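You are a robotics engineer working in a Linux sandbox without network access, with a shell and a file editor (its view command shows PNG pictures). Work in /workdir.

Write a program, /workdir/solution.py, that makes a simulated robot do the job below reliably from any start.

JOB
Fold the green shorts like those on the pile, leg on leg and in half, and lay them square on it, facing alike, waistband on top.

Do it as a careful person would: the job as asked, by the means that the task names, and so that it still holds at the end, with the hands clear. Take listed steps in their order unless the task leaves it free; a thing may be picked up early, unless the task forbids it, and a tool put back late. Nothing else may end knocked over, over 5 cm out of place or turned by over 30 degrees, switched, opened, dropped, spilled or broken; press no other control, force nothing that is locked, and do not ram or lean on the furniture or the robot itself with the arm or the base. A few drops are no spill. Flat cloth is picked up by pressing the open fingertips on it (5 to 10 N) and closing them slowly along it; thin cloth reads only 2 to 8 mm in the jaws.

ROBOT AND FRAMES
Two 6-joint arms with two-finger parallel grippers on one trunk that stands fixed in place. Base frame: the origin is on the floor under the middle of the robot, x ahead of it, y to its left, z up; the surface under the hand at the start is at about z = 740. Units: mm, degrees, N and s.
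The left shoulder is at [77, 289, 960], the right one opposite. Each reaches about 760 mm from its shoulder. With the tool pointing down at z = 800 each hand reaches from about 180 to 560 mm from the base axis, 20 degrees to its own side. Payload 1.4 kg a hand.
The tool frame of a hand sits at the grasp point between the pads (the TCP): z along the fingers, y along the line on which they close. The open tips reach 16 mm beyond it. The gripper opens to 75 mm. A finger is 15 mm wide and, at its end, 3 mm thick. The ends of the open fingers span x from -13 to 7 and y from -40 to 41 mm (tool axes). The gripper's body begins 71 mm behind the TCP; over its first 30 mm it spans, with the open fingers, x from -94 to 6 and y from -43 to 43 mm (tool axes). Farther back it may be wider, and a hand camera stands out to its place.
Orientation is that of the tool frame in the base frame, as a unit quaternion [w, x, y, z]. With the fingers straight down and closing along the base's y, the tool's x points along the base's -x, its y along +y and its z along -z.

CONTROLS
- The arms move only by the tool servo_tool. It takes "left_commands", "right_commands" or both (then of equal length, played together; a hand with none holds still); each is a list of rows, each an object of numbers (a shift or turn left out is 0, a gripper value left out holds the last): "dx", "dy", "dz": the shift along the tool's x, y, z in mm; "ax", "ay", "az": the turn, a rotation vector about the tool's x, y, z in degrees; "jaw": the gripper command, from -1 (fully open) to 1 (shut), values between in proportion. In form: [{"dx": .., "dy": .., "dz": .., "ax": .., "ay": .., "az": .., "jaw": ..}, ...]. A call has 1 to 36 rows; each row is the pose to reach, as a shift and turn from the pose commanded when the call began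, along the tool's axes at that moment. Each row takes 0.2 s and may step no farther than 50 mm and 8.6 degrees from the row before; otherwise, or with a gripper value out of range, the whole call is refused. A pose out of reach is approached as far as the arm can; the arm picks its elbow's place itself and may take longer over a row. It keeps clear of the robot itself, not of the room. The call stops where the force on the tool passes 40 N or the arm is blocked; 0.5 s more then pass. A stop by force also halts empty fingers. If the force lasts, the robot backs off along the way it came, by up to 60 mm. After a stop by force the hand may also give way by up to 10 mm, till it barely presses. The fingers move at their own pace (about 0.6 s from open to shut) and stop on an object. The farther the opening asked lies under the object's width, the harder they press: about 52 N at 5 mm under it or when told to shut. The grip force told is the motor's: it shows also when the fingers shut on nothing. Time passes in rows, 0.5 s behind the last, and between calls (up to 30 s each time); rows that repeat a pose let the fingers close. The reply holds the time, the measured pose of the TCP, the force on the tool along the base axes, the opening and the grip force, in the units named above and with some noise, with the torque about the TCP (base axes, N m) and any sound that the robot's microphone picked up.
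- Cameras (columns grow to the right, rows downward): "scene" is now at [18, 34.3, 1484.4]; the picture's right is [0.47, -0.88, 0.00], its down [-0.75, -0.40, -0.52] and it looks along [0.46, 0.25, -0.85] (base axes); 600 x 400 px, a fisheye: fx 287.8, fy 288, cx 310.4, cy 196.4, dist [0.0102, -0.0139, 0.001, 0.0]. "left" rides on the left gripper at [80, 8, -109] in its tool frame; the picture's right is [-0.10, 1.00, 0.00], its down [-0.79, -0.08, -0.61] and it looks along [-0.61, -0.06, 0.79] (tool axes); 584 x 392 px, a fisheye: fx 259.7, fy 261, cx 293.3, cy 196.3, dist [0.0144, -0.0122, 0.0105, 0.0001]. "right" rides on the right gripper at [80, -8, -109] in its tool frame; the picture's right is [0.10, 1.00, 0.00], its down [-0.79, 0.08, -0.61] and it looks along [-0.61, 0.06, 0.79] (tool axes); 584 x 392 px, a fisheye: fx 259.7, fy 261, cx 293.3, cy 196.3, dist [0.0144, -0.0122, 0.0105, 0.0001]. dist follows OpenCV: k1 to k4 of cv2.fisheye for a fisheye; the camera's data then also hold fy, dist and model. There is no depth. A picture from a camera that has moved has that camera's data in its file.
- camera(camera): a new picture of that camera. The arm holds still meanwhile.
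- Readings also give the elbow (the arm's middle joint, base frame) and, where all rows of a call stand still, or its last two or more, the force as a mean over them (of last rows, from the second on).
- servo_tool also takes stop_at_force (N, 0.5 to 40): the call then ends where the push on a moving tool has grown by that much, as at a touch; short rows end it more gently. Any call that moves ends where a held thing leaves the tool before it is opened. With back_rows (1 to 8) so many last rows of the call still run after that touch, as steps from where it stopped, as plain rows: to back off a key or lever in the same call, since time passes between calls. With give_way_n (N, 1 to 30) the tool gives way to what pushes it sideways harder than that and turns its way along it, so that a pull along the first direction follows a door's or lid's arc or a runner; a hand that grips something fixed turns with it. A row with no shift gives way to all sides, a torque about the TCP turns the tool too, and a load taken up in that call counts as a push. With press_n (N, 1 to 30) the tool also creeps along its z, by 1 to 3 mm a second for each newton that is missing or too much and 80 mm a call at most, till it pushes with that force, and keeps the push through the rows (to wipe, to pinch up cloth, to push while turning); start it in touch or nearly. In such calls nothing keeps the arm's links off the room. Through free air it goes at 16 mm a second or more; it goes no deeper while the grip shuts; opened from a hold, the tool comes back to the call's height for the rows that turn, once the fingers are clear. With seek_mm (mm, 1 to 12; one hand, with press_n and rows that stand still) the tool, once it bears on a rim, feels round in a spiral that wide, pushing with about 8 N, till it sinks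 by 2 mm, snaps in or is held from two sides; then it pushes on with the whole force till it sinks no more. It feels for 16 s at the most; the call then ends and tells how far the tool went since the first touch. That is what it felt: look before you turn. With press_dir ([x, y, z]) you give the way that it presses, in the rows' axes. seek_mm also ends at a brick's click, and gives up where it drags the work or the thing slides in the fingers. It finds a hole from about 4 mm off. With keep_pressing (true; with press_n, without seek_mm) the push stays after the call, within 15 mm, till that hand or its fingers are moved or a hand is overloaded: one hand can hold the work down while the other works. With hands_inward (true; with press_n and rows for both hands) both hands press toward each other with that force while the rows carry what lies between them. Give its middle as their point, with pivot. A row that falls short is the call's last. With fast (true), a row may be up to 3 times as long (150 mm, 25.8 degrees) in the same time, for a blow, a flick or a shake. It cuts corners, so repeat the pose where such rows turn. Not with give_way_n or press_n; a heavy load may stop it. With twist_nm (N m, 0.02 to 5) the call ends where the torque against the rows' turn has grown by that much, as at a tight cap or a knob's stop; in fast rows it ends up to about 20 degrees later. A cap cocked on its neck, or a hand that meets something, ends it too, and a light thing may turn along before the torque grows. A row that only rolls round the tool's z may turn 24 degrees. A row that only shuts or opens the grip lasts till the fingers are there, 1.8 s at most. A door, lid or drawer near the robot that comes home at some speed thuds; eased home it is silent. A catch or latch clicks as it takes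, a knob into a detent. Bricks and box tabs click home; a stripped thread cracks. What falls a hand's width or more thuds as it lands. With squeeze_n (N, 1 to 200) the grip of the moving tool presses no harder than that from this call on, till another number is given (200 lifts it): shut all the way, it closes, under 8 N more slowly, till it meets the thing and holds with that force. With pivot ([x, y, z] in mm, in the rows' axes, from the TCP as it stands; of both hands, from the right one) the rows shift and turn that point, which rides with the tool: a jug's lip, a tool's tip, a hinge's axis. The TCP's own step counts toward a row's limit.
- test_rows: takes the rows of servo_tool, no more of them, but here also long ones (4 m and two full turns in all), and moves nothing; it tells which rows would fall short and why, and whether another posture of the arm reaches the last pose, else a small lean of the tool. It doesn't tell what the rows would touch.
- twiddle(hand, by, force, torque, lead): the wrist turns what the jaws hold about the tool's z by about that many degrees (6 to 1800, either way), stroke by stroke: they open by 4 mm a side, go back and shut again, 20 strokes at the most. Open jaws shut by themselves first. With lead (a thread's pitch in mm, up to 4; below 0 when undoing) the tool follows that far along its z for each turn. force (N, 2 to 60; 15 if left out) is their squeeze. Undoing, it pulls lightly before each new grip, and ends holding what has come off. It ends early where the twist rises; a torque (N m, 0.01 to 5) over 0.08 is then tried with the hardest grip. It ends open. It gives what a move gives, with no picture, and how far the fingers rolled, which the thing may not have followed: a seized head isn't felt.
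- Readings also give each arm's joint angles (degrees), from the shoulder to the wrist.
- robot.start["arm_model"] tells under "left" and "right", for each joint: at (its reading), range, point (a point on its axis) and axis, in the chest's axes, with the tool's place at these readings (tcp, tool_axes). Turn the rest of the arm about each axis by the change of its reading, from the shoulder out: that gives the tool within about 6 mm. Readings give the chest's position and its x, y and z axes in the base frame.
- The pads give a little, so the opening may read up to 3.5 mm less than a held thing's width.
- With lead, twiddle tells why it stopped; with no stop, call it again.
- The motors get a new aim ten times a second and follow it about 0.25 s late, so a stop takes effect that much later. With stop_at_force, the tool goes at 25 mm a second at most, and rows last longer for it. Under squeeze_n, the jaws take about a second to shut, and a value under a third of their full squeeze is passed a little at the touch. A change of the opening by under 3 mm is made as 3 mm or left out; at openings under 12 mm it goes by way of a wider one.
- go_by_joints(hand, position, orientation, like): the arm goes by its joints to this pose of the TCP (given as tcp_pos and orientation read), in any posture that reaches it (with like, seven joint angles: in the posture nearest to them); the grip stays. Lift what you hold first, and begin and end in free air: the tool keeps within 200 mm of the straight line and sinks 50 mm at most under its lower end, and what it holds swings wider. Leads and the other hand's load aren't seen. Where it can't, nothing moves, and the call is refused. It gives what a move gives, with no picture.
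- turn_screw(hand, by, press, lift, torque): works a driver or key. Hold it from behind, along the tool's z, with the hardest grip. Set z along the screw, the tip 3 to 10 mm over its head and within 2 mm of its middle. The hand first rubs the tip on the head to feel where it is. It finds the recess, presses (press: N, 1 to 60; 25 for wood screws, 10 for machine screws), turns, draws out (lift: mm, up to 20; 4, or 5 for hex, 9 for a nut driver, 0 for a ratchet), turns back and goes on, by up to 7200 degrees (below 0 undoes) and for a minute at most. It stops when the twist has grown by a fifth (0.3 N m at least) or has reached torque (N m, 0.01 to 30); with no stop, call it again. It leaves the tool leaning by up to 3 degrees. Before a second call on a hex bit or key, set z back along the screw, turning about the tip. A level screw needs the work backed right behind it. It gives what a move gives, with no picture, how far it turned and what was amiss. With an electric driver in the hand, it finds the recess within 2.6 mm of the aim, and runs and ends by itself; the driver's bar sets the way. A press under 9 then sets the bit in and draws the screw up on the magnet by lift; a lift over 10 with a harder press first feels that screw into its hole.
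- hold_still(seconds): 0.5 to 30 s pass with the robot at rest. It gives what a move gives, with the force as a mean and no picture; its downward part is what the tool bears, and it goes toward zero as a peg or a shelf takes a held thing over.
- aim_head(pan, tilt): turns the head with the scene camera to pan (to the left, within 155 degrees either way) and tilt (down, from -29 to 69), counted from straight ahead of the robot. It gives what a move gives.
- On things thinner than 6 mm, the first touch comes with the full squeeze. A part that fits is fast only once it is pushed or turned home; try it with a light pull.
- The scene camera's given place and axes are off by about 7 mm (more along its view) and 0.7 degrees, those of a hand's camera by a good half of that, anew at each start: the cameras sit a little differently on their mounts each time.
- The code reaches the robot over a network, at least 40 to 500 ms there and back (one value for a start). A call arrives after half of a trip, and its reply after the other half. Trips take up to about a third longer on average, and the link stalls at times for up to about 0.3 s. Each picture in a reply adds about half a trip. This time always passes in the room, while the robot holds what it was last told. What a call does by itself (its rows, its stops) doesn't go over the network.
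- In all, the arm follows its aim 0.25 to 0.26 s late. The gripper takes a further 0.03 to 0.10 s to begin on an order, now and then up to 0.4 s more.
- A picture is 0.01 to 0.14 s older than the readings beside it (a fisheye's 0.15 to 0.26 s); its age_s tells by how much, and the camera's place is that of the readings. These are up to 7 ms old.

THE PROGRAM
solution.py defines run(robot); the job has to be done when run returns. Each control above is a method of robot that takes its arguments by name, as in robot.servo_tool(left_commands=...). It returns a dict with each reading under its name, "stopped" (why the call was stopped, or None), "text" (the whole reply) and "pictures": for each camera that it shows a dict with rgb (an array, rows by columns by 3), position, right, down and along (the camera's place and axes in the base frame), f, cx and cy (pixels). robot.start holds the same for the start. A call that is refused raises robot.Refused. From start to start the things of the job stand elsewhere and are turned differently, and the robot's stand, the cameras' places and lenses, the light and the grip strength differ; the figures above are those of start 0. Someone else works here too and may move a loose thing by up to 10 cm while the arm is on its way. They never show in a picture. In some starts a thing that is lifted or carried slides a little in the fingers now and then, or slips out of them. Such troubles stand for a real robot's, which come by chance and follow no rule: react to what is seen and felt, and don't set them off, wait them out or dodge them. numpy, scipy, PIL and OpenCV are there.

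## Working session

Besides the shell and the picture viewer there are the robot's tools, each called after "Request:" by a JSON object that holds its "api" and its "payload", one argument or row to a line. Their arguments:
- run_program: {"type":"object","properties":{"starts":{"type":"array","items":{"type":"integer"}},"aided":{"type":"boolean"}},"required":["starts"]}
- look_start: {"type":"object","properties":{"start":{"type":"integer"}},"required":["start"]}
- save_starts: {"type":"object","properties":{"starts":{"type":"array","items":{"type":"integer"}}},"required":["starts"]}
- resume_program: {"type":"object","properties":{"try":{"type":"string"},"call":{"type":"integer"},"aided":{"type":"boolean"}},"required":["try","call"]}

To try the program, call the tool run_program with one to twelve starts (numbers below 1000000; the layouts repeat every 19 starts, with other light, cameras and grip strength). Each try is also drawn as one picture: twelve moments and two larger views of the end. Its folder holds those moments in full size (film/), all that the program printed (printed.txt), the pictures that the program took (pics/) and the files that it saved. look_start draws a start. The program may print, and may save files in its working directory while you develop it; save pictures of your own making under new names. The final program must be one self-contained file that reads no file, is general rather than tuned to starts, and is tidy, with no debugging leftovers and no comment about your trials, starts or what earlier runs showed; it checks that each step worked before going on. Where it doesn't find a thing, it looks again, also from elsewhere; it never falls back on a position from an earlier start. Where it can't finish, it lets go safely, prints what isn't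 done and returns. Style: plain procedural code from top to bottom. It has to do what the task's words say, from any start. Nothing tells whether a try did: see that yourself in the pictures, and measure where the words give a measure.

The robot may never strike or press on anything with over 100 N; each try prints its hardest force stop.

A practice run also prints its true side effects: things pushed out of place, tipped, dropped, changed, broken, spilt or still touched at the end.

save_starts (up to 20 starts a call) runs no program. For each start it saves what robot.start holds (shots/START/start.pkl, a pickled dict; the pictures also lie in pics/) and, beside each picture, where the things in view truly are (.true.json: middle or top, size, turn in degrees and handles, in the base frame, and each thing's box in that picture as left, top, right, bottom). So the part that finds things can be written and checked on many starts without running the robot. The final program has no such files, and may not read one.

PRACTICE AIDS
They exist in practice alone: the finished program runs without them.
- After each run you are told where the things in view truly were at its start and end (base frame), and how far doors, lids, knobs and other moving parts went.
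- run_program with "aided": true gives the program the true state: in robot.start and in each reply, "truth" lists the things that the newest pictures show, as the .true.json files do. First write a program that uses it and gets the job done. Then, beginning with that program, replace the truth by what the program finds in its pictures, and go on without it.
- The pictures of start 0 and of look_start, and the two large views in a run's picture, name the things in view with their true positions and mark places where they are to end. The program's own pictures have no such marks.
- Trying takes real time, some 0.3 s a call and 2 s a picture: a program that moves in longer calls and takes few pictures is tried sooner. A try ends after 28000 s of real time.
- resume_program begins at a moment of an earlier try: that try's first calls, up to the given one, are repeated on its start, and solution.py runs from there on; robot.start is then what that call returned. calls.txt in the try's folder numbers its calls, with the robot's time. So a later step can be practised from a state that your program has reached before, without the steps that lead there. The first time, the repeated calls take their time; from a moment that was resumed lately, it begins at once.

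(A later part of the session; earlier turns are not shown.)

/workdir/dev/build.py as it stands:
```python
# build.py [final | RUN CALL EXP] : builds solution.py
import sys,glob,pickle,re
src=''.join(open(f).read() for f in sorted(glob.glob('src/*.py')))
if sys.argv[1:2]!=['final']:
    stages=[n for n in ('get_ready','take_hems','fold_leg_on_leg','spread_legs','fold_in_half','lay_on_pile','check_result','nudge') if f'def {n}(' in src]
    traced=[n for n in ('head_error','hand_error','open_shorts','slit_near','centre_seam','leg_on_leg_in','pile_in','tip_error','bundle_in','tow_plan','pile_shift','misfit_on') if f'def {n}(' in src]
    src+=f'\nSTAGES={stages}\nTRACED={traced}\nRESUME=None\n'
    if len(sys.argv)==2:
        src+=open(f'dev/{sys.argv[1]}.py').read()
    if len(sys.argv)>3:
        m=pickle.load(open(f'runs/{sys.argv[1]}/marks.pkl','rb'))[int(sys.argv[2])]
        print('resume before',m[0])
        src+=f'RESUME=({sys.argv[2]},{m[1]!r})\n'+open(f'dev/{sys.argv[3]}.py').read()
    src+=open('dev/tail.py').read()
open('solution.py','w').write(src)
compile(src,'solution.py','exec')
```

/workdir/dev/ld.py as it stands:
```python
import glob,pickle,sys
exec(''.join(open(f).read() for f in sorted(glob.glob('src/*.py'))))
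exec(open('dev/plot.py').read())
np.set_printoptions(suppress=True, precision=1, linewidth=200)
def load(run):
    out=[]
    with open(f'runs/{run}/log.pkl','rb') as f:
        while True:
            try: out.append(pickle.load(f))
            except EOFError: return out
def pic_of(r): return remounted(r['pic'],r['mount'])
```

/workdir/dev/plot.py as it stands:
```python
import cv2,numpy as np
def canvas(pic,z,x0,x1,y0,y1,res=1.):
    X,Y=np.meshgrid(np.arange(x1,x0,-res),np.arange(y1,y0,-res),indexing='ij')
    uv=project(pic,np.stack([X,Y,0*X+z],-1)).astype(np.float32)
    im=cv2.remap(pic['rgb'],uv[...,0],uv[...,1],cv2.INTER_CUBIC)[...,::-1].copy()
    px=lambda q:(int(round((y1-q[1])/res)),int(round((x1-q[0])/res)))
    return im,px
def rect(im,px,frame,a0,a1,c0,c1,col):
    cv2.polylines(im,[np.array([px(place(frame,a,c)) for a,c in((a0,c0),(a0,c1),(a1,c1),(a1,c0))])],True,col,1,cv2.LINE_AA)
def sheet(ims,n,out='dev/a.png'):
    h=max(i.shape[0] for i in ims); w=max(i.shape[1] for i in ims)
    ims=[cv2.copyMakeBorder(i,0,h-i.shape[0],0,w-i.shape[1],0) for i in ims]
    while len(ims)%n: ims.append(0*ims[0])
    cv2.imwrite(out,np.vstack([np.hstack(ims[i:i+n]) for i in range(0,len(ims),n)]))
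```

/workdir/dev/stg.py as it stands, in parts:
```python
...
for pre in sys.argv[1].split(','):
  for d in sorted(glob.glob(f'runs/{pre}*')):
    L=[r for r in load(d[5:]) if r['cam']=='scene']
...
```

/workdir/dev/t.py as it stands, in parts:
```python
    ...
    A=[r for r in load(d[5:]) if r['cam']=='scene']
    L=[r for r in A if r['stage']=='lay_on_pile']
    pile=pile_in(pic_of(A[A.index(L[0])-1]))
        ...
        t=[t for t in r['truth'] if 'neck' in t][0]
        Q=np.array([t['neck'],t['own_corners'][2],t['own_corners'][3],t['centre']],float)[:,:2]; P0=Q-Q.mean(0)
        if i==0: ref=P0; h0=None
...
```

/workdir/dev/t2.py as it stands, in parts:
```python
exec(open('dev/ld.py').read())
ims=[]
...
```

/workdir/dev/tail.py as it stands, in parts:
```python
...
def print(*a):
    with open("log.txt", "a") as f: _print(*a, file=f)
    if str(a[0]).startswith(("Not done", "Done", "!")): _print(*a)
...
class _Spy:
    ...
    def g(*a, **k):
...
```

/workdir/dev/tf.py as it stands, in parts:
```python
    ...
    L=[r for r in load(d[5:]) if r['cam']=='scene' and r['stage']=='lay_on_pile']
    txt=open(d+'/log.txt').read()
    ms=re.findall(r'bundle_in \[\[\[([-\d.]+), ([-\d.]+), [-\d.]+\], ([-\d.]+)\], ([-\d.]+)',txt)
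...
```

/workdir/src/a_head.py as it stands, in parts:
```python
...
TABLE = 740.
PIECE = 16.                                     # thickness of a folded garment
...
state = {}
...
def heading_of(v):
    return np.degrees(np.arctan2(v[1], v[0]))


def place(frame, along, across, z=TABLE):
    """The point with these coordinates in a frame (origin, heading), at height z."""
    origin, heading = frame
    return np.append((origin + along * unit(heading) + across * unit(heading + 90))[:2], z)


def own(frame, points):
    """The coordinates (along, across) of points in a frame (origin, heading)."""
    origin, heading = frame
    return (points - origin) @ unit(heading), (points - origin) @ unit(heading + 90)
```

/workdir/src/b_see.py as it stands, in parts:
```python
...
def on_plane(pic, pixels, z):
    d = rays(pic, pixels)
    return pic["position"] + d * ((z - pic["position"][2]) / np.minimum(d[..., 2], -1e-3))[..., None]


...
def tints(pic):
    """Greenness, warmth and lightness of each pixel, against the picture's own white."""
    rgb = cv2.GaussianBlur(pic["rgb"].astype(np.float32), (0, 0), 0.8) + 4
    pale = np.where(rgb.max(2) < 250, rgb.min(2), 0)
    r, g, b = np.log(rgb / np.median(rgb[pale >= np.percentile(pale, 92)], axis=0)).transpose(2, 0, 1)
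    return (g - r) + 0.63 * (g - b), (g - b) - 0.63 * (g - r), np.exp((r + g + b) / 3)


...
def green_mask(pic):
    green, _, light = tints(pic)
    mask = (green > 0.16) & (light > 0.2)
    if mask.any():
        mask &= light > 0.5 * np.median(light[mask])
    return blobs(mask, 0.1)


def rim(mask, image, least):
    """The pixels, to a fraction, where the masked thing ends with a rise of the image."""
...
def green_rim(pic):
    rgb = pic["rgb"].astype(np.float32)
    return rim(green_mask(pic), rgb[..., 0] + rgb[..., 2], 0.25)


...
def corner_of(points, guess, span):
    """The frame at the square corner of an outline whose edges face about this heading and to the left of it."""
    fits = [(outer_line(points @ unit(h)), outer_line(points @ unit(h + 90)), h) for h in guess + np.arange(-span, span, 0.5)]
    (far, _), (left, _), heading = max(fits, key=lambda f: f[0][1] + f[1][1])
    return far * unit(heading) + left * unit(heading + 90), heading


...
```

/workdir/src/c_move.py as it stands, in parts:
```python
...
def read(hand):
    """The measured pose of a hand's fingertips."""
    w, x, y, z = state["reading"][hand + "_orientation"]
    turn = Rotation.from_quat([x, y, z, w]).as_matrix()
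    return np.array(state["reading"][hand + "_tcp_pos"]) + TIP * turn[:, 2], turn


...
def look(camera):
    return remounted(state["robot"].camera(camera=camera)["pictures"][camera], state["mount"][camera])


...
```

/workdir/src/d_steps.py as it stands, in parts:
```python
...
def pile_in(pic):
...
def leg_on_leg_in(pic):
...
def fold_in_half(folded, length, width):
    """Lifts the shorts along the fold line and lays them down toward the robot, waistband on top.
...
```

View /workdir/dev/a.png

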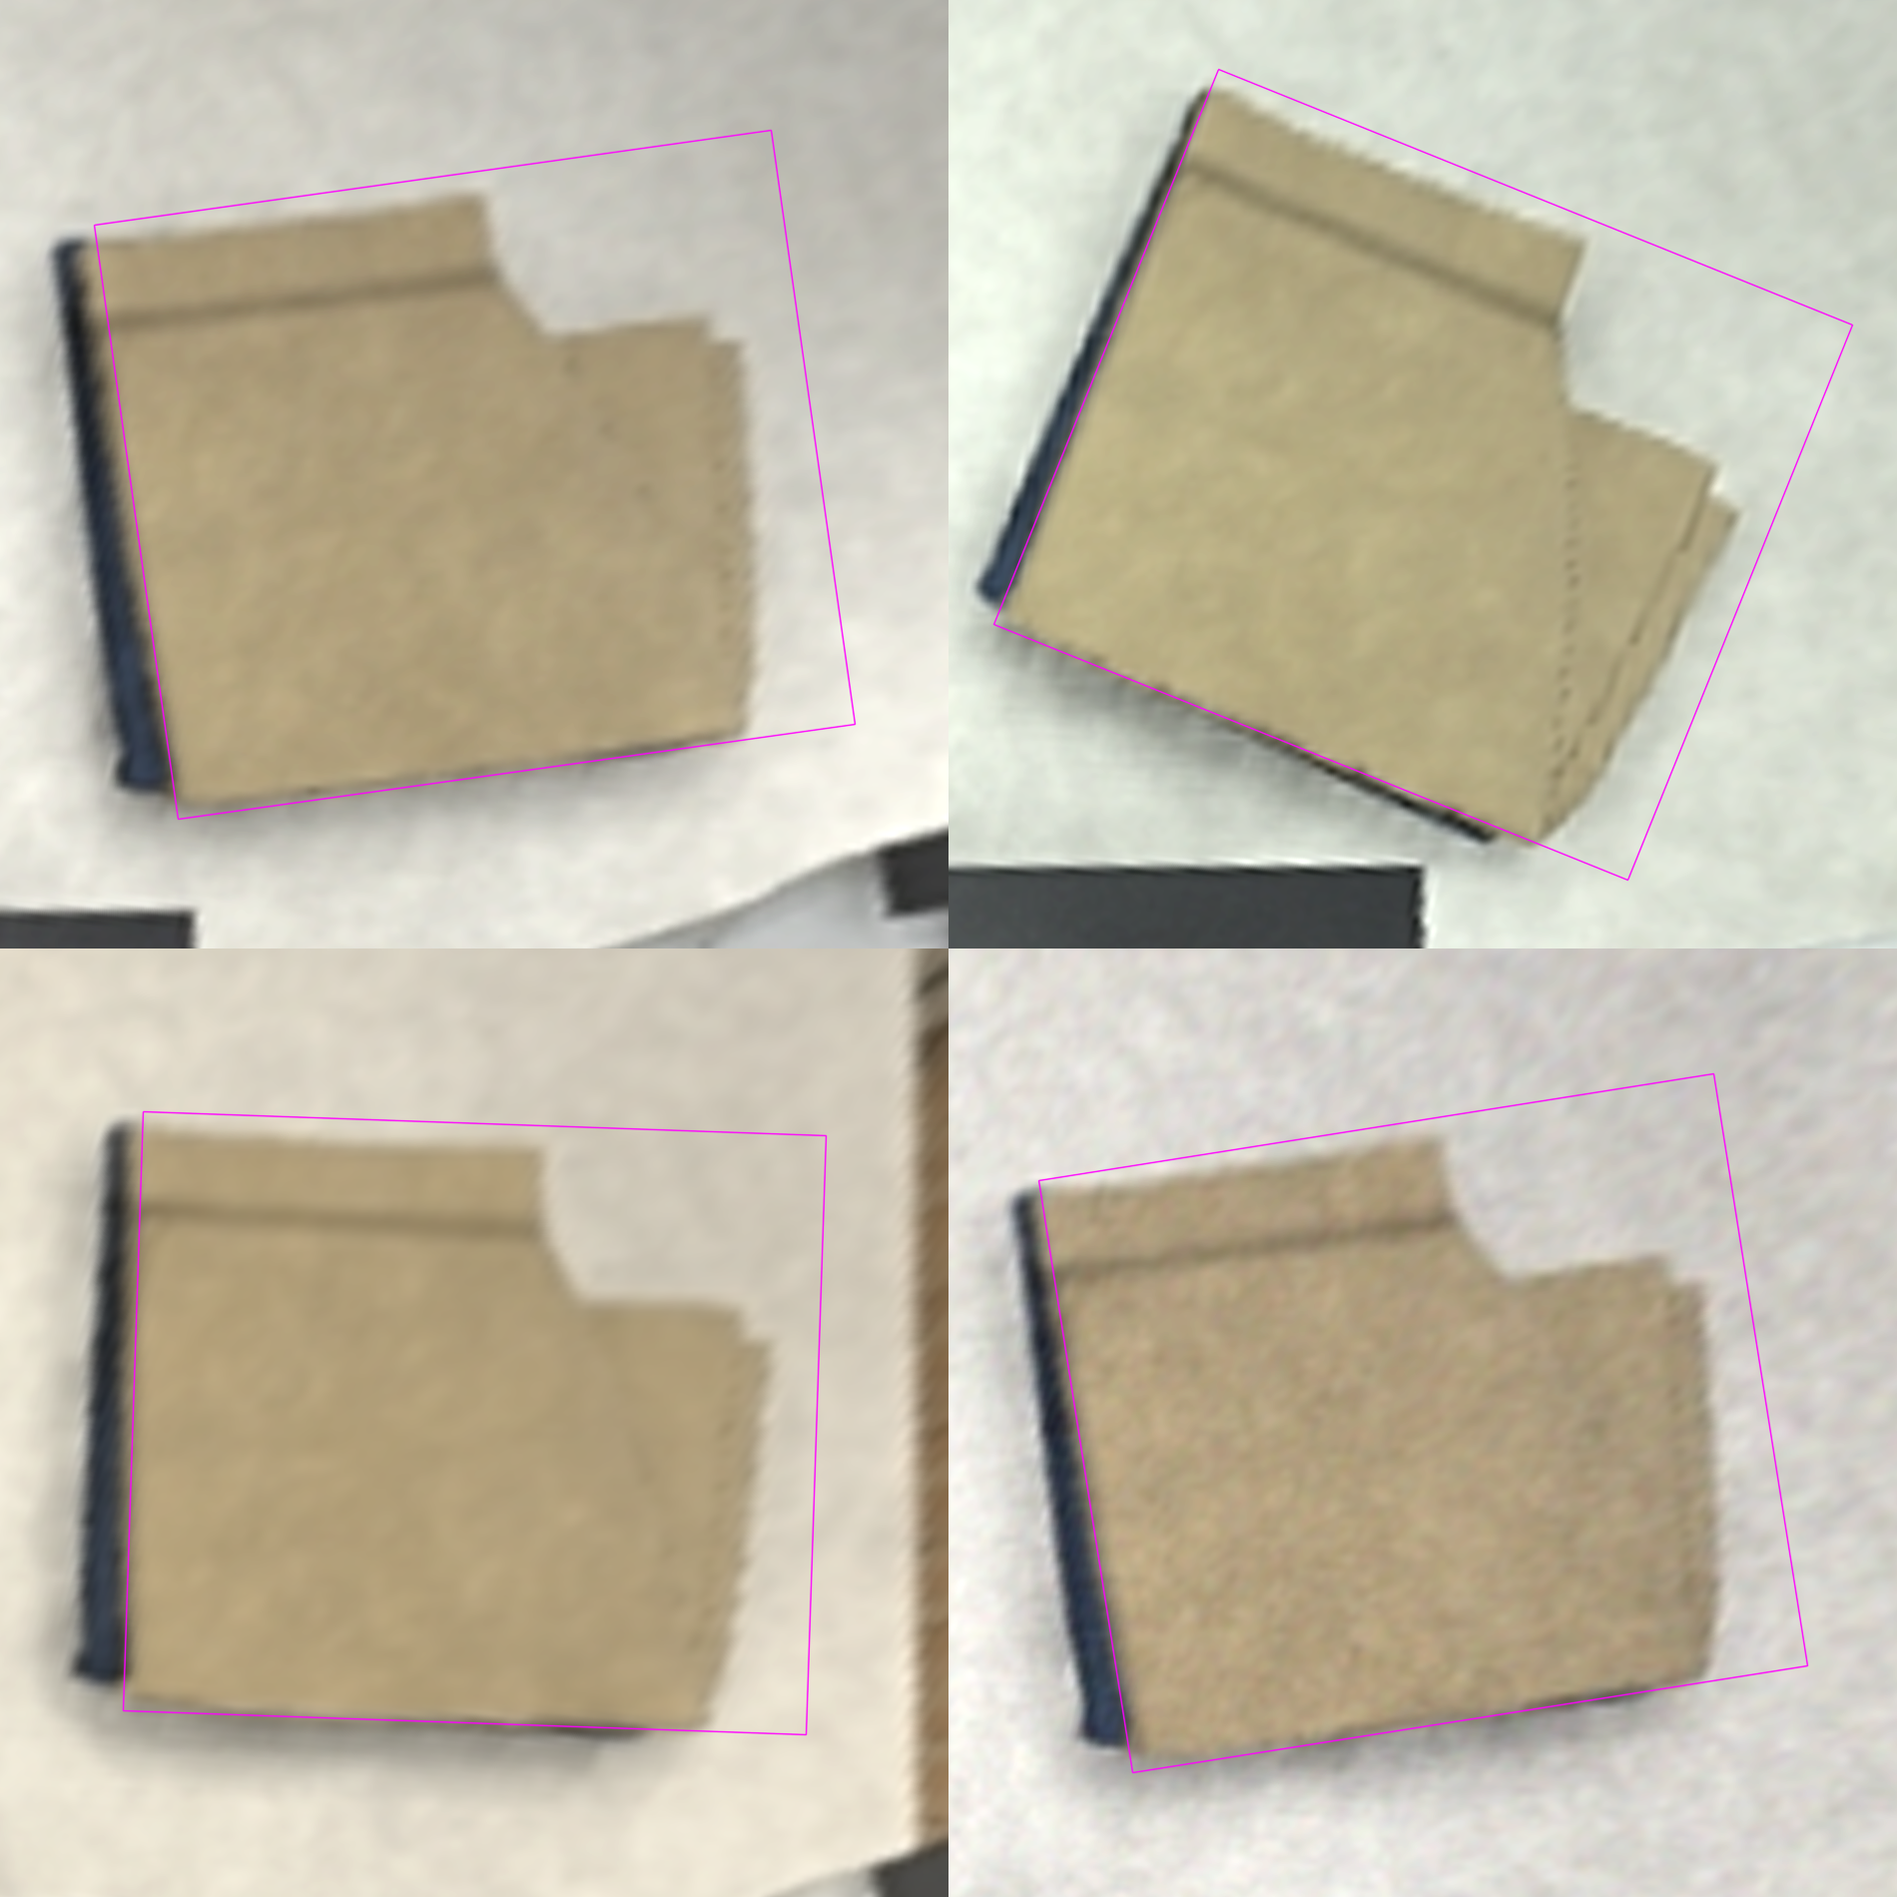

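```bash
cd /workdir && cat > dev/sk.py <<'E'
exec(open('dev/ld.py').read())
import re
ims=[]
for pre in sys.argv[1].split(','):
  for d in sorted(glob.glob(f'runs/{pre}*')):
    txt=open(d+'/log.txt').read()
    if '===== lay_on_pile' not in txt: continue
    L=load(d[5:]); A=[r for r in L if r['cam']=='scene']
    B=[r for r in A if r['stage']=='lay_on_pile'][0]; F=A[A.index(B)-1]
    f=leg_on_leg_in(pic_of(F)); fr=f['frame']
    t2=txt[txt.index('===== fold_in_half'):txt.index('===== lay_on_pile')]
    errs=[np.array(eval(e)[:3]) if e!='None' else np.zeros(3) for e in re.findall(r'tip_error (.*)',t2)]
    rows=re.findall(r'L \[([^\]]*)\].*?w=([\d.]+).*?R \[([^\]]*)\].*?w=([\d.]+)',t2)
    k=[i for i,r in enumerate(rows) if float(r[1])<20][0]
    out=[]
    for r in rows[k-1:k+1]:
        l,rr=(np.array(own(fr,np.array(r[j].split(),float)+e)) for j,e in zip((0,2),errs)); out.append(f"L {l.round()} R {rr.round()} slant {(l[0]-rr[0])/(l[1]-rr[1]):.3f}")
    t=[t for t in F['truth'] if 'neck' in t][0]; h1=np.array(own(fr,np.array(t['own_corners'][:2],float))).T
    P=on_plane(pic_of(B),green_rim(pic_of(B)),752); g=corner_of(P,15,25)
    t=[t for t in B['truth'] if 'neck' in t][0]; h2=np.array(own(g,np.array(t['own_corners'][:2],float))).T
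    al,ac=own(g,P)
    print(d[5:],f"W1 {f['width']:.0f} hems {h1.round().tolist()}",' -> '.join(out),rows[k][1],rows[k][3],f"| h {g[1]:.1f} hems {h2.round().tolist()} L {-np.percentile(al[(ac>-130)&(al<-150)],30):.0f} left {ac.max():.0f}")
    im,px=canvas(pic_of(F),750,160,740,-130,400,530/475); ims.append(np.clip(im*(225/np.percentile(im,90)),0,255).astype(np.uint8))
    for q,col in zip([*(t:=[t for t in F['truth'] if 'neck' in t][0])['own_corners'],t['neck']],[(255,0,0),(0,0,255),(0,0,255),(255,0,0),(0,255,255)]): cv2.circle(ims[-1],px(q),3,col,1,cv2.LINE_AA)
    for q in (l,rr): cv2.circle(ims[-1],px(place(fr,*q)),5,(255,255,255),1,cv2.LINE_AA)
    cv2.putText(ims[-1],d[5:],(4,14),0,0.5,(0,0,255),1)
sheet(ims,4)
E
python3 dev/sk.py 043; grep -h -B3 -A3 "w=[34]\.[0-9] g" runs/043_start2/log.txt | head -20 | cut -c1-200; grep -h "slit_near\|centre_seam" runs/043*/log.txt
```

```text
043_start1 W1 288 hems [[-475.0, -274.0], [-477.0, -289.0]] L [-266.  -24.] R [-277. -240.] slant 0.048 -> L [-259.  -25.] R [-272. -235.] slant 0.066 7.8 7.6 | h 13.5 hems [[-92.0, -256.0], [-103.0, -277.0]] L 286 left 11
043_start13 W1 284 hems [[-476.0, -258.0], [-479.0, -282.0]] L [-271.  -28.] R [-278. -240.] slant 0.036 -> L [-267.  -29.] R [-275. -238.] slant 0.040 4.8 8.6 | h 13.0 hems [[-90.0, -271.0], [-112.0, -307.0]] L 284 left 4
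043_start2 W1 294 hems [[-483.0, -259.0], [-474.0, -292.0]] L [-268.  -27.] R [-273. -244.] slant 0.022 -> L [-260.  -29.] R [-272. -242.] slant 0.053 5.7 9.3 | h 16.5 hems [[-77.0, -268.0], [-124.0, -316.0]] L 289 left 3
043_start8 W1 301 hems [[-489.0, -262.0], [-474.0, -302.0]] L [-271.  -27.] R [-273. -244.] slant 0.011 -> L [-263.  -27.] R [-269. -239.] slant 0.028 6.0 9.2 | h 15.0 hems [[-80.0, -280.0], [-112.0, -304.0]] L 276 left 2
  27 look#6 right
        TRUTH green shorts {'centre': [452, 14, 742], 'top_z': 757, 'own_corners': [[158, 255, 744], [256, -308, 743], [721, -142, 745], [652, 247, 750]], 'neck': [695, 56, 742]}
      slit_near [2.7, -2.0, 4.2]
  28 servo t=41.8 [23s] R [272  -3 744] [ 8 -5  2] F=[-1 -1 11] M=0.02 w=3.4 g=56  
  29 servo t=42.8 [7s] R [271  -3 746] [ 8 -5  2] F=[-1 -2  1] M=-0.02 w=3.4 g=56  
  30 servo t=45.0 [15s] R [258  -5 778] [ 8 -7 37] F=[2 1 0] M=0.13 w=3.4 g=57  
  31 servo t=50.8 [36s] L [621  39 809] [ 6 36 -1] F=[0 0 1] M=-0.00 w=75.0 g=0  
  32 look#7 left
        TRUTH green shorts {'centre': [430, 9, 746], 'top_z': 799, 'own_corners': [[136, 207, 744], [214, -267, 749], [693, -147, 745], [625, 235, 753]], 'neck': [680, 52, 742]}
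--
  34 servo t=52.9 [8s] L [625  34 780] [ 8 38  0] F=[0 1 1] M=0.01 w=50.0 g=0  
  35 servo t=55.1 [13s] L [618  36 746] [ 7 35  1] F=[-8  3 13] M=0.23 w=49.9 g=0  
  36 servo t=56.1 [6s] L [620  37 746] [ 7 36  1] F=[-1  0 15] M=0.07 w=49.8 g=0  
  37 servo t=58.2 [16s] L [623  34 747] [ 7 36  0] F=[-1 -1 14] M=-0.11 w=3.9 g=56  
  38 servo t=59.6 [9s] L [624  34 750] [ 8 38 -1] F=[-6  3  4] M=-0.03 w=3.9 g=55  
  39 servo t=62.5 [20s] L [616  24 962] [ 7 49 -2] F=[-3  1 -2] M=0.02 w=3.9 g=56 | R [ 278  -54 1023] [12 -4 27] F=[-1  0 -3] M=-0.03 w=3.4 g=56  
  40 servo t=68.3 [37s] L [612 300 766] [ 10  29 -30] F=[-3 -3  0] M=-0.07 w=3.9 g=57 | R [269 242 772] [10 -3 25] F=[-4 -6  2] M=0.09 w=3.4 g=56  
  41 servo t=69.6 [10s] L [612 300 766] [ 10  29 -30] F=[-2 -1  0] M=0.01 w=35.8 g=0 | R [270 243 773] [10 -2 26] F=[1 1 1] M=0.02 w=36.4 g=0  
  42 servo t=71.8 [14s] L [610 338 838] [  9  29 -10] F=[-2 -1 -2] M=0.03 w=35.8 g=0 | R [258 262 837] [ 6  3 27] F=[-1 -3 -1] M=-0.04 w=36.4 g=0  
  43 servo t=79.0 [10s] L [ 91 591 997] [75  0 -1] F=[0 0 0] M=0.04 w=74.8 g=0 | R [  92 -596  995] [-75   0   0] F=[0 0 0] M=-0.02 w=75.0 g=0  
      slit_near [2.6, 12.7, 58.6]
      slit_near [8.7, 11.3, 61.4]
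      slit_near [-9.3, 0.6, 57.1]
      slit_near [-3.0, -1.1, 3.5]
      centre_seam -9.0
      slit_near [3.9, 1.9, 59.6]
      slit_near [2.7, 7.4, 58.7]
      slit_near [3.6, -1.4, 58.4]
      slit_near [4.3, 0.7, 2.0]
      centre_seam -3.0
      slit_near [4.9, 11.5, 59.3]
      slit_near [2.9, 8.2, 58.6]
      slit_near [2.8, 2.0, 57.8]
      slit_near [2.7, -2.0, 4.2]
      centre_seam -5.0
      slit_near [2.6, 24.2, 61.7]
      slit_near [6.2, 20.7, 62.1]
      slit_near [-3.1, 0.1, 58.0]
      slit_near [-2.9, -0.5, 3.8]
      centre_seam -8.0
```

View /workdir/dev/a.png

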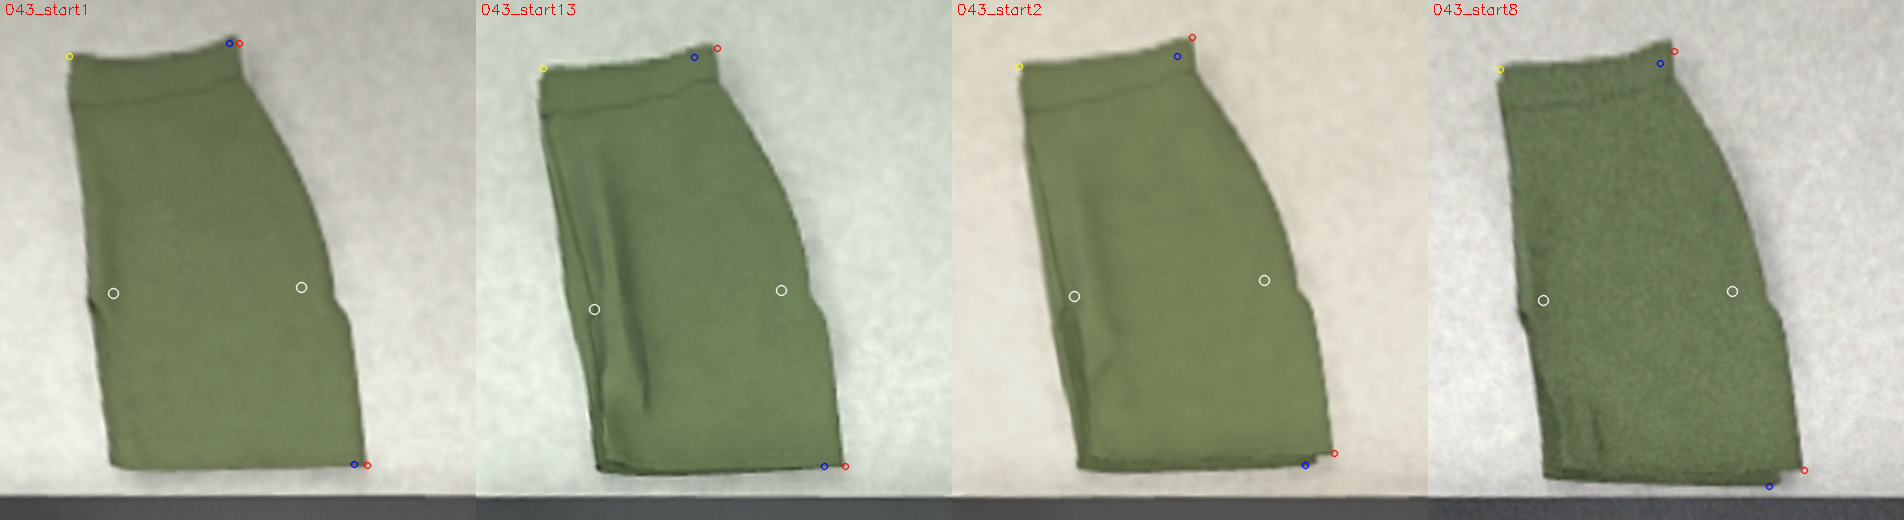

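```bash
cd /workdir && cat > dev/x3.py <<'E'
_move=move
def move(ways, step=30., jaw=None, **o):
    if state.get("split") and len(ways)==2 and len(ways["left"])>=4:
        for i in range(len(ways["left"])):
            r=_move({h:w[i:i+1] for h,w in ways.items()},step,jaw,**o); look("scene")
        return r
    return _move(ways,step,jaw,**o)
def resumed(folded,length,width):
    state["split"]=True
    fold_in_half(folded,length,width)
    look("scene")
E
python3 dev/build.py 043_start1 54 x3
```

```text
resume before fold_in_half
```

Request:
{"api": "resume_program", "payload": {
  "try": "043_start1",
  "call": 54,
  "aided": true
}}

```text
start 1: the program ran to its end; ended at 148 s after 39 calls; force stops 0; side effects: porch shorts is still touched; picture: runs/044_start1/film.png
truly, at the start (base frame, mm): green shorts middle [528.0, -65.0, 743.0], its own corners (two of the hem, then the upper outer ends) [[272.0, 237.0, 746.0], [309.0, -396.0, 747.0], [781.0, -249.0, 747.0], [757.0, 143.0, 751.0]], the middle of its top edge [770.0, -51.0, 742.0], 100% lying open; folded beige shorts middle [385.0, -619.0, 764.0], turned -82.0 degrees; folded blue shorts middle [379.0, -616.0, 748.0], turned -84.0 degrees
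truly, at the end (base frame, mm): green shorts middle [377.0, -29.0, 751.0], its own corners (two of the hem, then the upper outer ends) [[491.0, -139.0, 754.0], [479.0, -157.0, 742.0], [552.0, -56.0, 766.0], [542.0, -54.0, 747.0]], the middle of its top edge [508.0, 124.0, 756.0], 30% lying open
```

```bash
cd /workdir && grep -v "^ *[0-9]* look" runs/044_start1/log.txt | cut -c1-200 | tail -32; python3 - <<'E'
import sys
exec(open('dev/ld.py').read())
L=[r for r in load('044_start1') if r['cam']=='scene']
ims=[cv2.resize(r['pic']['rgb'][60:330,150:450,::-1],None,fx=1.58,fy=1.58,interpolation=cv2.INTER_CUBIC) for r in L]
sheet(ims,4)
E
```

```text
  62 servo t=108.0 [10s] L [390 278 744] [-84  17  -2] F=[-2  0  8] M=-0.21 w=69.8 g=0 | R [416  65 749] [-75 -16  -1] F=[-2 -1 10] M=-0.28 w=69.8 g=0  
  63 servo t=108.9 [7s] L [390 278 743] [-84  17   0] F=[ 2  1 11] M=0.13 w=69.8 g=0 | R [415  67 749] [-75 -17   1] F=[ 2 -1 14] M=0.13 w=69.8 g=0  
  64 servo t=110.1 [10s] L [392 279 773] [-84  18   1] F=[ 1  0 -1] M=-0.04 w=70.0 g=0 | R [410  67 763] [-76 -18   0] F=[ 0  1 -1] M=-0.03 w=70.0 g=0  
  65 servo t=111.1 [5s] L [407 277 773] [-85  18   2] F=[2 2 0] M=0.05 w=70.0 g=0 | R [413  73 766] [-76 -18   1] F=[-1  0  0] M=0.02 w=70.0 g=0  
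  66 servo t=113.0 [8s] L [396 276 743] [-84  17   0] F=[-2  0  9] M=0.10 w=70.0 g=0 | R [415  66 749] [-76 -16   1] F=[-2 -1 14] M=0.08 w=70.0 g=0  
  67 servo t=114.3 [9s] L [402 276 774] [-84  18   1] F=[ 2  1 -1] M=0.03 w=70.0 g=0 | R [413  68 762] [-76 -17   0] F=[ 0  1 -2] M=-0.00 w=70.0 g=0  
  68 servo t=115.3 [3s] L [409 277 774] [-85  18   3] F=[-1  0  1] M=0.01 w=70.0 g=0 | R [419  76 769] [-76 -18   2] F=[-2 -1  0] M=-0.02 w=70.0 g=0  
  69 servo t=117.2 [11s] L [399 276 743] [-84  17   0] F=[-2  0 10] M=0.12 w=70.0 g=0 | R [419  70 749] [-76 -16   1] F=[-1 -2 12] M=0.14 w=70.0 g=0  
  70 servo t=122.8 [51s] L [407 275 744] [-84  18   2] F=[-1 -1  9] M=-0.01 w=7.5 g=22 | R [424  76 750] [-76 -18   2] F=[ 0 -1 12] M=-0.01 w=7.2 g=24  
  71 servo t=123.9 [10s] L [408 274 746] [-84  18   2] F=[-1  0  4] M=-0.02 w=7.5 g=22 | R [425  78 754] [-76 -19   2] F=[2 0 3] M=0.01 w=7.2 g=25  
  72 servo t=125.5 [15s] L [404 275 822] [-84  18  -1] F=[ 0  0 -2] M=-0.09 w=7.2 g=20 | R [423  73 816] [-78 -24  -3] F=[ 1  1 -1] M=-0.07 w=7.2 g=24  
        TRUTH green shorts {'centre': [445, 179, 767], 'top_z': 851, 'own_corners': [[269, 24, 741], [267, 10, 745], [641, 119, 765], [641, 131, 748]], 'neck': [637, 309, 758]}
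  74 servo t=126.9 [15s] L [408 266 921] [-84  17  -1] F=[ 0  0 -2] M=-0.05 w=7.2 g=20 | R [431  63 936] [-79 -21  -4] F=[-4 -1 -3] M=-0.11 w=7.2 g=24  
        TRUTH green shorts {'centre': [437, 161, 832], 'top_z': 953, 'own_corners': [[420, 20, 750], [392, 11, 753], [539, 85, 762], [539, 99, 747]], 'neck': [548, 276, 756]}
  76 servo t=128.8 [17s] L [ 437  244 1028] [-81  15  13] F=[ 1  0 -2] M=0.02 w=7.2 g=20 | R [ 470   39 1035] [-74 -11  19] F=[2 2 0] M=0.05 w=7.2 g=24  
        TRUTH green shorts {'centre': [459, 141, 927], 'top_z': 1057, 'own_corners': [[478, 3, 842], [456, -16, 844], [514, 67, 785], [473, 80, 773]], 'neck': [496, 251, 772]}
  78 servo t=130.9 [16s] L [ 563  148 1036] [-72  11  33] F=[-3  2 -3] M=0.11 w=7.2 g=20 | R [ 627  -48 1042] [-71   5  44] F=[3 2 0] M=0.13 w=7.0 g=24  
        TRUTH green shorts {'centre': [605, 53, 933], 'top_z': 1061, 'own_corners': [[634, -83, 846], [615, -105, 853], [670, -14, 797], [628, -6, 783]], 'neck': [622, 168, 782]}
  80 servo t=132.6 [14s] L [559 143 996] [-72  11  32] F=[ 3 -2  0] M=0.17 w=7.2 g=20 | R [ 620  -52 1015] [-71   5  39] F=[0 0 0] M=0.06 w=7.0 g=23  
        TRUTH green shorts {'centre': [596, 42, 900], 'top_z': 1034, 'own_corners': [[621, -101, 824], [602, -123, 833], [647, -39, 766], [605, -31, 755]], 'neck': [600, 143, 742]}
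  82 servo t=134.2 [14s] L [492 121 933] [-73  12  33] F=[ 3 -3  0] M=0.09 w=7.2 g=20 | R [557 -76 930] [-71   5  33] F=[ 0  0 -1] M=0.02 w=7.0 g=23  
        TRUTH green shorts {'centre': [534, 27, 833], 'top_z': 957, 'own_corners': [[568, -104, 741], [540, -132, 745], [644, -18, 746], [603, -22, 745]], 'neck': [588, 158, 749]}
  84 servo t=136.3 [17s] L [373  82 883] [-73  12  29] F=[ 2 -2  0] M=0.08 w=7.2 g=19 | R [ 437 -112  881] [-71   5  28] F=[2 1 0] M=0.01 w=7.0 g=23  
        TRUTH green shorts {'centre': [448, -2, 799], 'top_z': 908, 'own_corners': [[538, -117, 749], [525, -137, 742], [606, -32, 759], [581, -37, 746]], 'neck': [551, 146, 751]}
  86 servo t=137.9 [12s] L [318  65 830] [-72  18  20] F=[ 2 -1  0] M=0.00 w=7.2 g=19 | R [ 380 -131  831] [-71  -3  20] F=[0 2 0] M=-0.02 w=7.0 g=24  
        TRUTH green shorts {'centre': [418, -13, 771], 'top_z': 857, 'own_corners': [[524, -124, 752], [512, -143, 742], [588, -40, 764], [572, -42, 747]], 'neck': [541, 140, 752]}
  88 servo t=139.7 [13s] L [258  44 774] [-72  17   9] F=[ 1 -2  0] M=-0.09 w=7.0 g=19 | R [ 321 -151  773] [-71  -3  12] F=[-1  0  2] M=-0.08 w=7.0 g=23  
        TRUTH green shorts {'centre': [378, -28, 753], 'top_z': 803, 'own_corners': [[491, -139, 755], [479, -157, 742], [551, -56, 766], [542, -54, 747]], 'neck': [508, 124, 756]}
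  90 servo t=140.9 [8s] L [256  45 773] [-72  16   8] F=[0 0 0] M=-0.03 w=36.0 g=0  
  91 servo t=142.4 [10s] L [226  51 853] [-72  15   7] F=[ 0  0 -1] M=0.01 w=36.0 g=0  
  92 servo t=147.8 [32s] L [  90  590 1002] [75  0  0] F=[ 0 -2  0] M=-0.01 w=75.0 g=0  
        TRUTH green shorts {'centre': [377, -29, 751], 'top_z': 796, 'own_corners': [[491, -139, 754], [479, -157, 742], [552, -56, 766], [542, -54, 747]], 'neck': [508, 124, 756]}
```

View /workdir/dev/a.png

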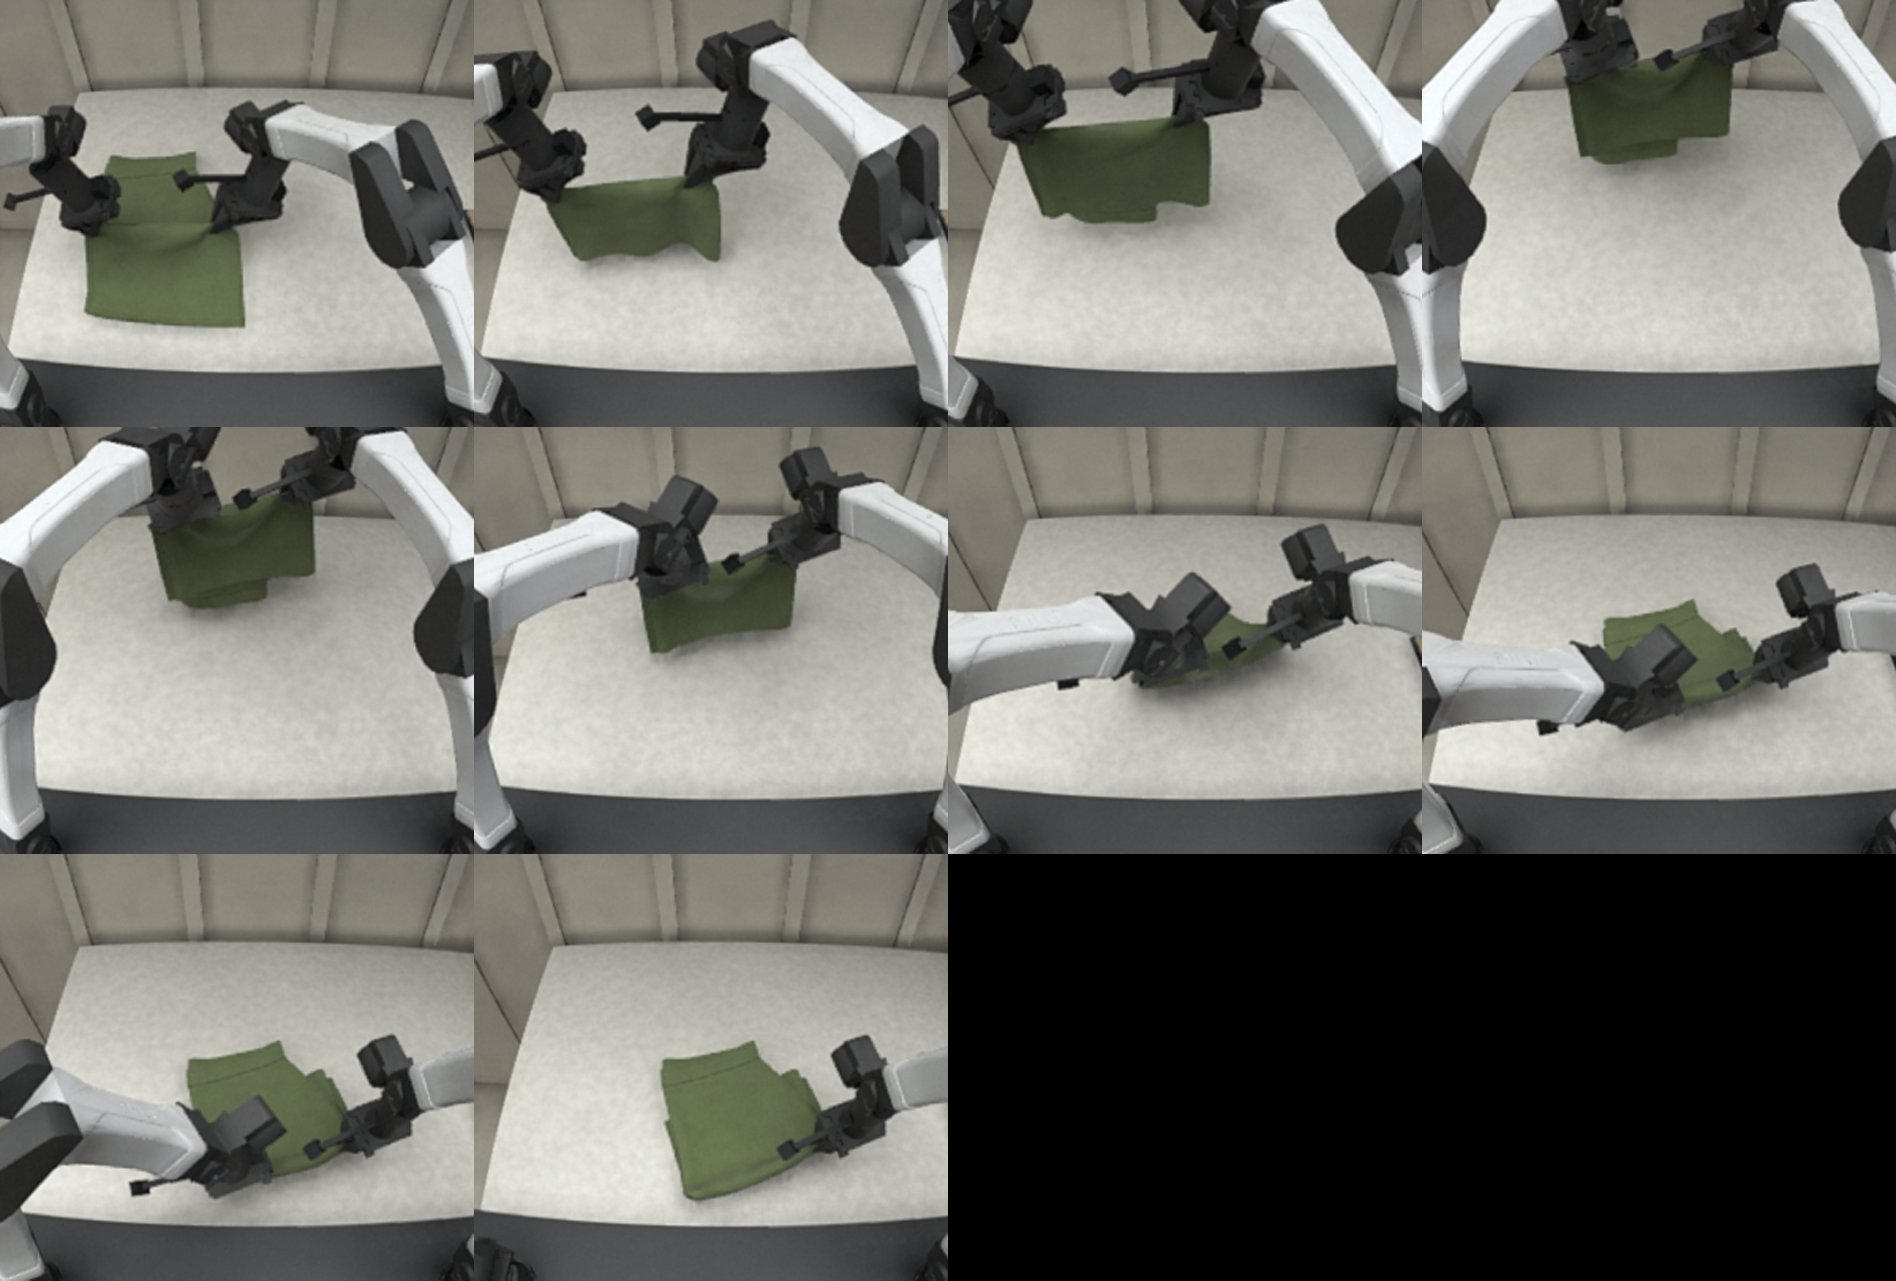

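```bash
cd /workdir && cat > dev/t.py <<'E'
exec(open('dev/ld.py').read())
def draped_outline(pic, pile, r0, r1):
    pixels = rim(green_mask(pic), -tints(pic)[0], 0.2)
    points = on_plane(pic, pixels, TABLE + 10)
    for share in np.linspace(0, 1, 17):
        higher = on_plane(pic, pixels, TABLE + 10 + 2 * PIECE * share)
        along, across = own(pile["frame"], higher)
        borne = np.hypot((abs(along) - pile["length"] / 2).clip(0), (abs(across) - pile["width"] / 2).clip(0)) < r1 - (r1-r0) * share
        points[borne] = higher[borne]
    return points
D={}
for d in sorted(glob.glob('runs/043*')):
    A=[r for r in load(d[5:]) if r['cam']=='scene']
    L=[r for r in A if r['stage']=='lay_on_pile']
    D[d]=(pile_in(pic_of(A[A.index(L[0])-1])),L)
for r0,r1 in ((0,60),(10,35),(15,45),(5,25)):
  steps=[]; print(r0,r1)
  for d,(pile,L) in D.items():
    h=15; prev=None; out=[]; 
    for i,r in enumerate(L[:-1]):
        state['reading']=r['reading']; tip,R=read('right')
        P=draped_outline(pic_of(r),pile,r0,r1)
        t=[t for t in r['truth'] if 'neck' in t][0]
        Q=np.array([t['neck'],t['own_corners'][2],t['own_corners'][3],t['centre']],float)[:,:2]; P0=Q-Q.mean(0)
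        if i==0: ref=P0; h0=None
        dh=np.degrees(np.arctan2((ref[:,0]*P0[:,1]-ref[:,1]*P0[:,0]).sum(),(ref*P0).sum()))
        fr=corner_of(P,(h0 or 15)+dh,25); h=fr[1]
        if h0 is None: h0=h
        n=own(fr,np.array(t['neck'],float))
        if i>=len(L)-8: out.append(f"{h-h0-dh:4.1f}({n[0]:3.0f},{n[1]:3.0f})")
        if prev is not None and i>=len(L)-7:
            dv=(tip-prev[0])[:2]; steps.append((np.linalg.norm(dv),(heading_of(dv)-(h+prev[1])/2+360)%360-360,h-prev[1],h0+dh-prev[2]))
        prev=tip,h,h0+dh
    print('  ',' '.join(out))
  S=np.array(steps)
  for k in (2,3):
    f=least_squares(lambda v:np.degrees(S[:,0]*np.sin(np.radians(S[:,1]-v[0]))/v[1])-S[:,k],[-127,200]); print('   fit',f.x,np.sqrt(np.mean(f.fun**2)).round(2))
E
python3 dev/t.py
```

```text
0 60
    1.5(  6, -9)  2.0(  9, -8)  1.5(  9, -7)  2.5( 13, -8)  2.5( 27,-14)  3.0( 11,-18)  0.0(  3,-13)
    0.0(  8,-22)  5.0( 19,-28)  4.0( 17,-26)  2.5( 25,-25)  1.5(  4,-23)  0.5( -1,-24) -0.5( -2,-24)
    1.5(  7,-25)  2.5( 10,-25)  3.0( 18,-25)  3.0( 15,-22)  3.0( 21,-20)  2.5( 17,-23) -0.5(  1,-22)
    3.0(  9, -6)  2.0( 11, -6)  1.5( 13, -3)  1.5( 18, -2)  1.0(  8, -3) -1.0( -3, -3) -1.0(  0, -2)
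   fit [-125.   216.7] 1.85
   fit [-128.6  196.5] 1.19
10 35
    1.5(  6, -9)  2.0(  9, -8)  1.5(  9, -7)  1.5( 12, -3)  3.5( 17,-14)  2.0( -3,-18) -1.0( -0,-12)
    0.0(  8,-22)  5.5( 18,-29)  4.5( 15,-27)  2.0(  6,-23)  2.0(-11,-23)  0.5(-29,-25) -0.5(  4,-25)
    1.5(  7,-25)  2.5( 10,-25)  3.0( 18,-25)  3.0( 18,-22)  2.5( 15,-18)  2.5(  2,-21)  0.0(-24,-24)
    3.0(  9, -6)  2.0( 11, -6)  1.5( 13, -3)  2.0(  9, -1)  1.5( -4, -2)  4.5(-14,-17) -1.0(  2, -4)
   fit [-123.7  229.1] 2.19
   fit [-128.7  197. ] 1.23
15 45
    1.5(  6, -9)  2.0(  9, -8)  1.5(  9, -7)  2.0( 13, -5)  3.0( 11,-15)  1.5( 10,-17)  0.5(  6,-15)
    0.0(  8,-22)  5.5( 18,-29)  4.5( 14,-27)  1.5( 21,-22)  1.5(-13,-23)  0.5(  6,-25) -0.5(  4,-25)
    1.5(  7,-25)  2.5( 10,-25)  3.0( 18,-25)  3.0( 18,-22)  2.5( 11,-18)  2.5( -5,-23) -0.5(  6,-23)
    3.0(  9, -6)  2.0( 11, -6)  1.5(  9, -3)  2.0(  4, -1)  1.5(-11, -5) -0.5(  4, -5) -1.0(  2, -4)
   fit [-125.5  213.2] 1.93
   fit [-128.6  197. ] 1.21
5 25
    1.5(  6, -9)  2.0(  9, -8)  1.5(  9, -7)  1.5( 12, -3)  2.0( 15, -7)  5.5(  1,-23) -2.5( -6,-10)
    0.0(  8,-22)  5.5( 18,-29)  4.5( 15,-27)  2.5(  5,-24)  2.0(-11,-21)  0.5(-24,-24) -0.5(-28,-25)
    1.5(  7,-25)  2.5( 10,-25)  3.0( 18,-25)  3.0( 18,-22)  2.5( 16,-18)  3.0(  3,-18) -0.5(-21,-23)
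    3.0(  9, -6)  2.0( 11, -6)  1.5( 13, -3)  2.0(  9, -1)  1.5( -4,  2)  3.5(-13,-11) -0.5(  2, -5)
   fit [-121.5  244.1] 2.47
   fit [-128.8  196.8] 1.24
```

```bash
cd /workdir && cat dev/tw.py | head -40; ls shots | tr '\n' ' '; python3 - <<'E'
import glob,json
for s in range(19):
    T={}
    for f in glob.glob(f'shots/{s}/**/*.true.json',recursive=True):
        j=json.load(open(f))
        for t in (j if isinstance(j,list) else j.get('things',[])): T[t['name']]=t
    print(s,{k:(v.get('centre'),v.get('yaw')) for k,v in T.items() if 'blue' not in k and 'knob' not in k})
E
```

```text
exec(open('dev/lib0.py').read()); exec(open('dev/lib1.py').read())
np.set_printoptions(suppress=True,precision=0,linewidth=200)
piles=[(399,-588,12),(385,-619,8),(407,-653,-2),(420,-612,13),(368,-527,5),(426,-542,-13),(395,-586,-14),(420,-514,13),(448,-529,9),(405,-728,26),(424,-669,25),(433,-636,4),(364,-491,-22),(440,-484,-3),(440,-690,-25),(440,-480,-25)]
im=np.full((4*400,4*400,3),255,np.uint8)
def plan(P, psi, Pf, psif, L=220., most=48.):
    d = np.linalg.norm(Pf - P)
    n = 12
    def res(v):
        way = tow_path(P, psi, v[:-1], v[-1], L)
        far = [max(0, np.linalg.norm(p - BASE["right"]) - 560) for p, _ in way]
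        return np.r_[way[-1][0] - Pf, 4 * (way[-1][1] - psif), v[:-1] * 0.04*np.linspace(1,4,n), np.diff(v[:-1]) * 0.05, far]
    s = least_squares(res, np.r_[np.zeros(n), d], bounds=([-most] * n + [0], [most] * n + [2000]), x_scale=[10] * n + [50])
    return tow_path(P, psi, s.x[:-1], s.x[-1], L), s.x
for i,(x,y,th) in enumerate(piles):
    c=np.array([x,y,0.]); Pf=own(c,th,-135,-100)[:2]
    way,v=plan(np.array([335.,-160]),19-132,Pf,th-132,most=58)
    print((x,y,th),v,way[-1][0]-Pf,round(way[-1][1]-th+132,1))
    px=lambda p:(int(i%4*400+(100-p[1])/2.5),int(i//4*400+(950-p[0])/2.5))
    def box(c,th,col): cv2.polylines(im,[np.array([px(own(c,th,a,l)) for a,l in((139,158),(139,-40),(70,-158),(-139,-130),(-139,158))])],True,col,1)
    box(c,th,(0,0,255)); cv2.circle(im,px((800,-650)),40,(0,0,180),2); cv2.circle(im,px((60,-300)),5,(0,0,0),2)
    for k,(p,psi) in enumerate(way):
        cv2.circle(im,px(p),2,(255,0,0),-1)
        if k%3==2: box(own(np.r_[p,0],psi+132,135,100),psi+132,(0,150,0))
cv2.imwrite('dev/a.png',im)
0 1 10 11 12 13 14 15 16 17 18 2 3 4 5 6 7 8 9 0 {'green shorts': ([463.0, 15.0, 743.0], None), 'folded beige shorts': ([399.0, -588.0, 764.0], -78.0)}
1 {'green shorts': ([528.0, -65.0, 743.0], None), 'folded beige shorts': ([385.0, -619.0, 764.0], -82.0)}
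2 {'green shorts': ([458.0, 16.0, 743.0], None)}
3 {'green shorts': ([488.0, 39.0, 743.0], None)}
4 {'green shorts': ([506.0, 32.0, 743.0], None), 'folded beige shorts': ([368.0, -527.0, 764.0], -85.0)}
5 {'green shorts': ([432.0, 42.0, 743.0], None)}
6 {'green shorts': ([460.0, 23.0, 743.0], None), 'folded beige shorts': ([395.0, -586.0, 764.0], -104.0)}
7 {'green shorts': ([546.0, 83.0, 743.0], None)}
8 {'green shorts': ([532.0, 133.0, 743.0], None)}
9 {'green shorts': ([459.0, -46.0, 743.0], None)}
10 {'green shorts': ([490.0, -35.0, 743.0], None)}
11 {'green shorts': ([472.0, 43.0, 743.0], None)}
12 {'green shorts': ([512.0, 118.0, 743.0], None)}
13 {'green shorts': ([456.0, 137.0, 743.0], None)}
14 {'green shorts': ([476.0, 132.0, 743.0], None)}
15 {'green shorts': ([462.0, 3.0, 743.0], None)}
16 {'green shorts': ([473.0, -1.0, 743.0], None)}
17 {'green shorts': ([439.0, 90.0, 743.0], None), 'folded beige shorts': ([440.0, -484.0, 764.0], -93.0)}
18 {'green shorts': ([469.0, 27.0, 743.0], None)}
```

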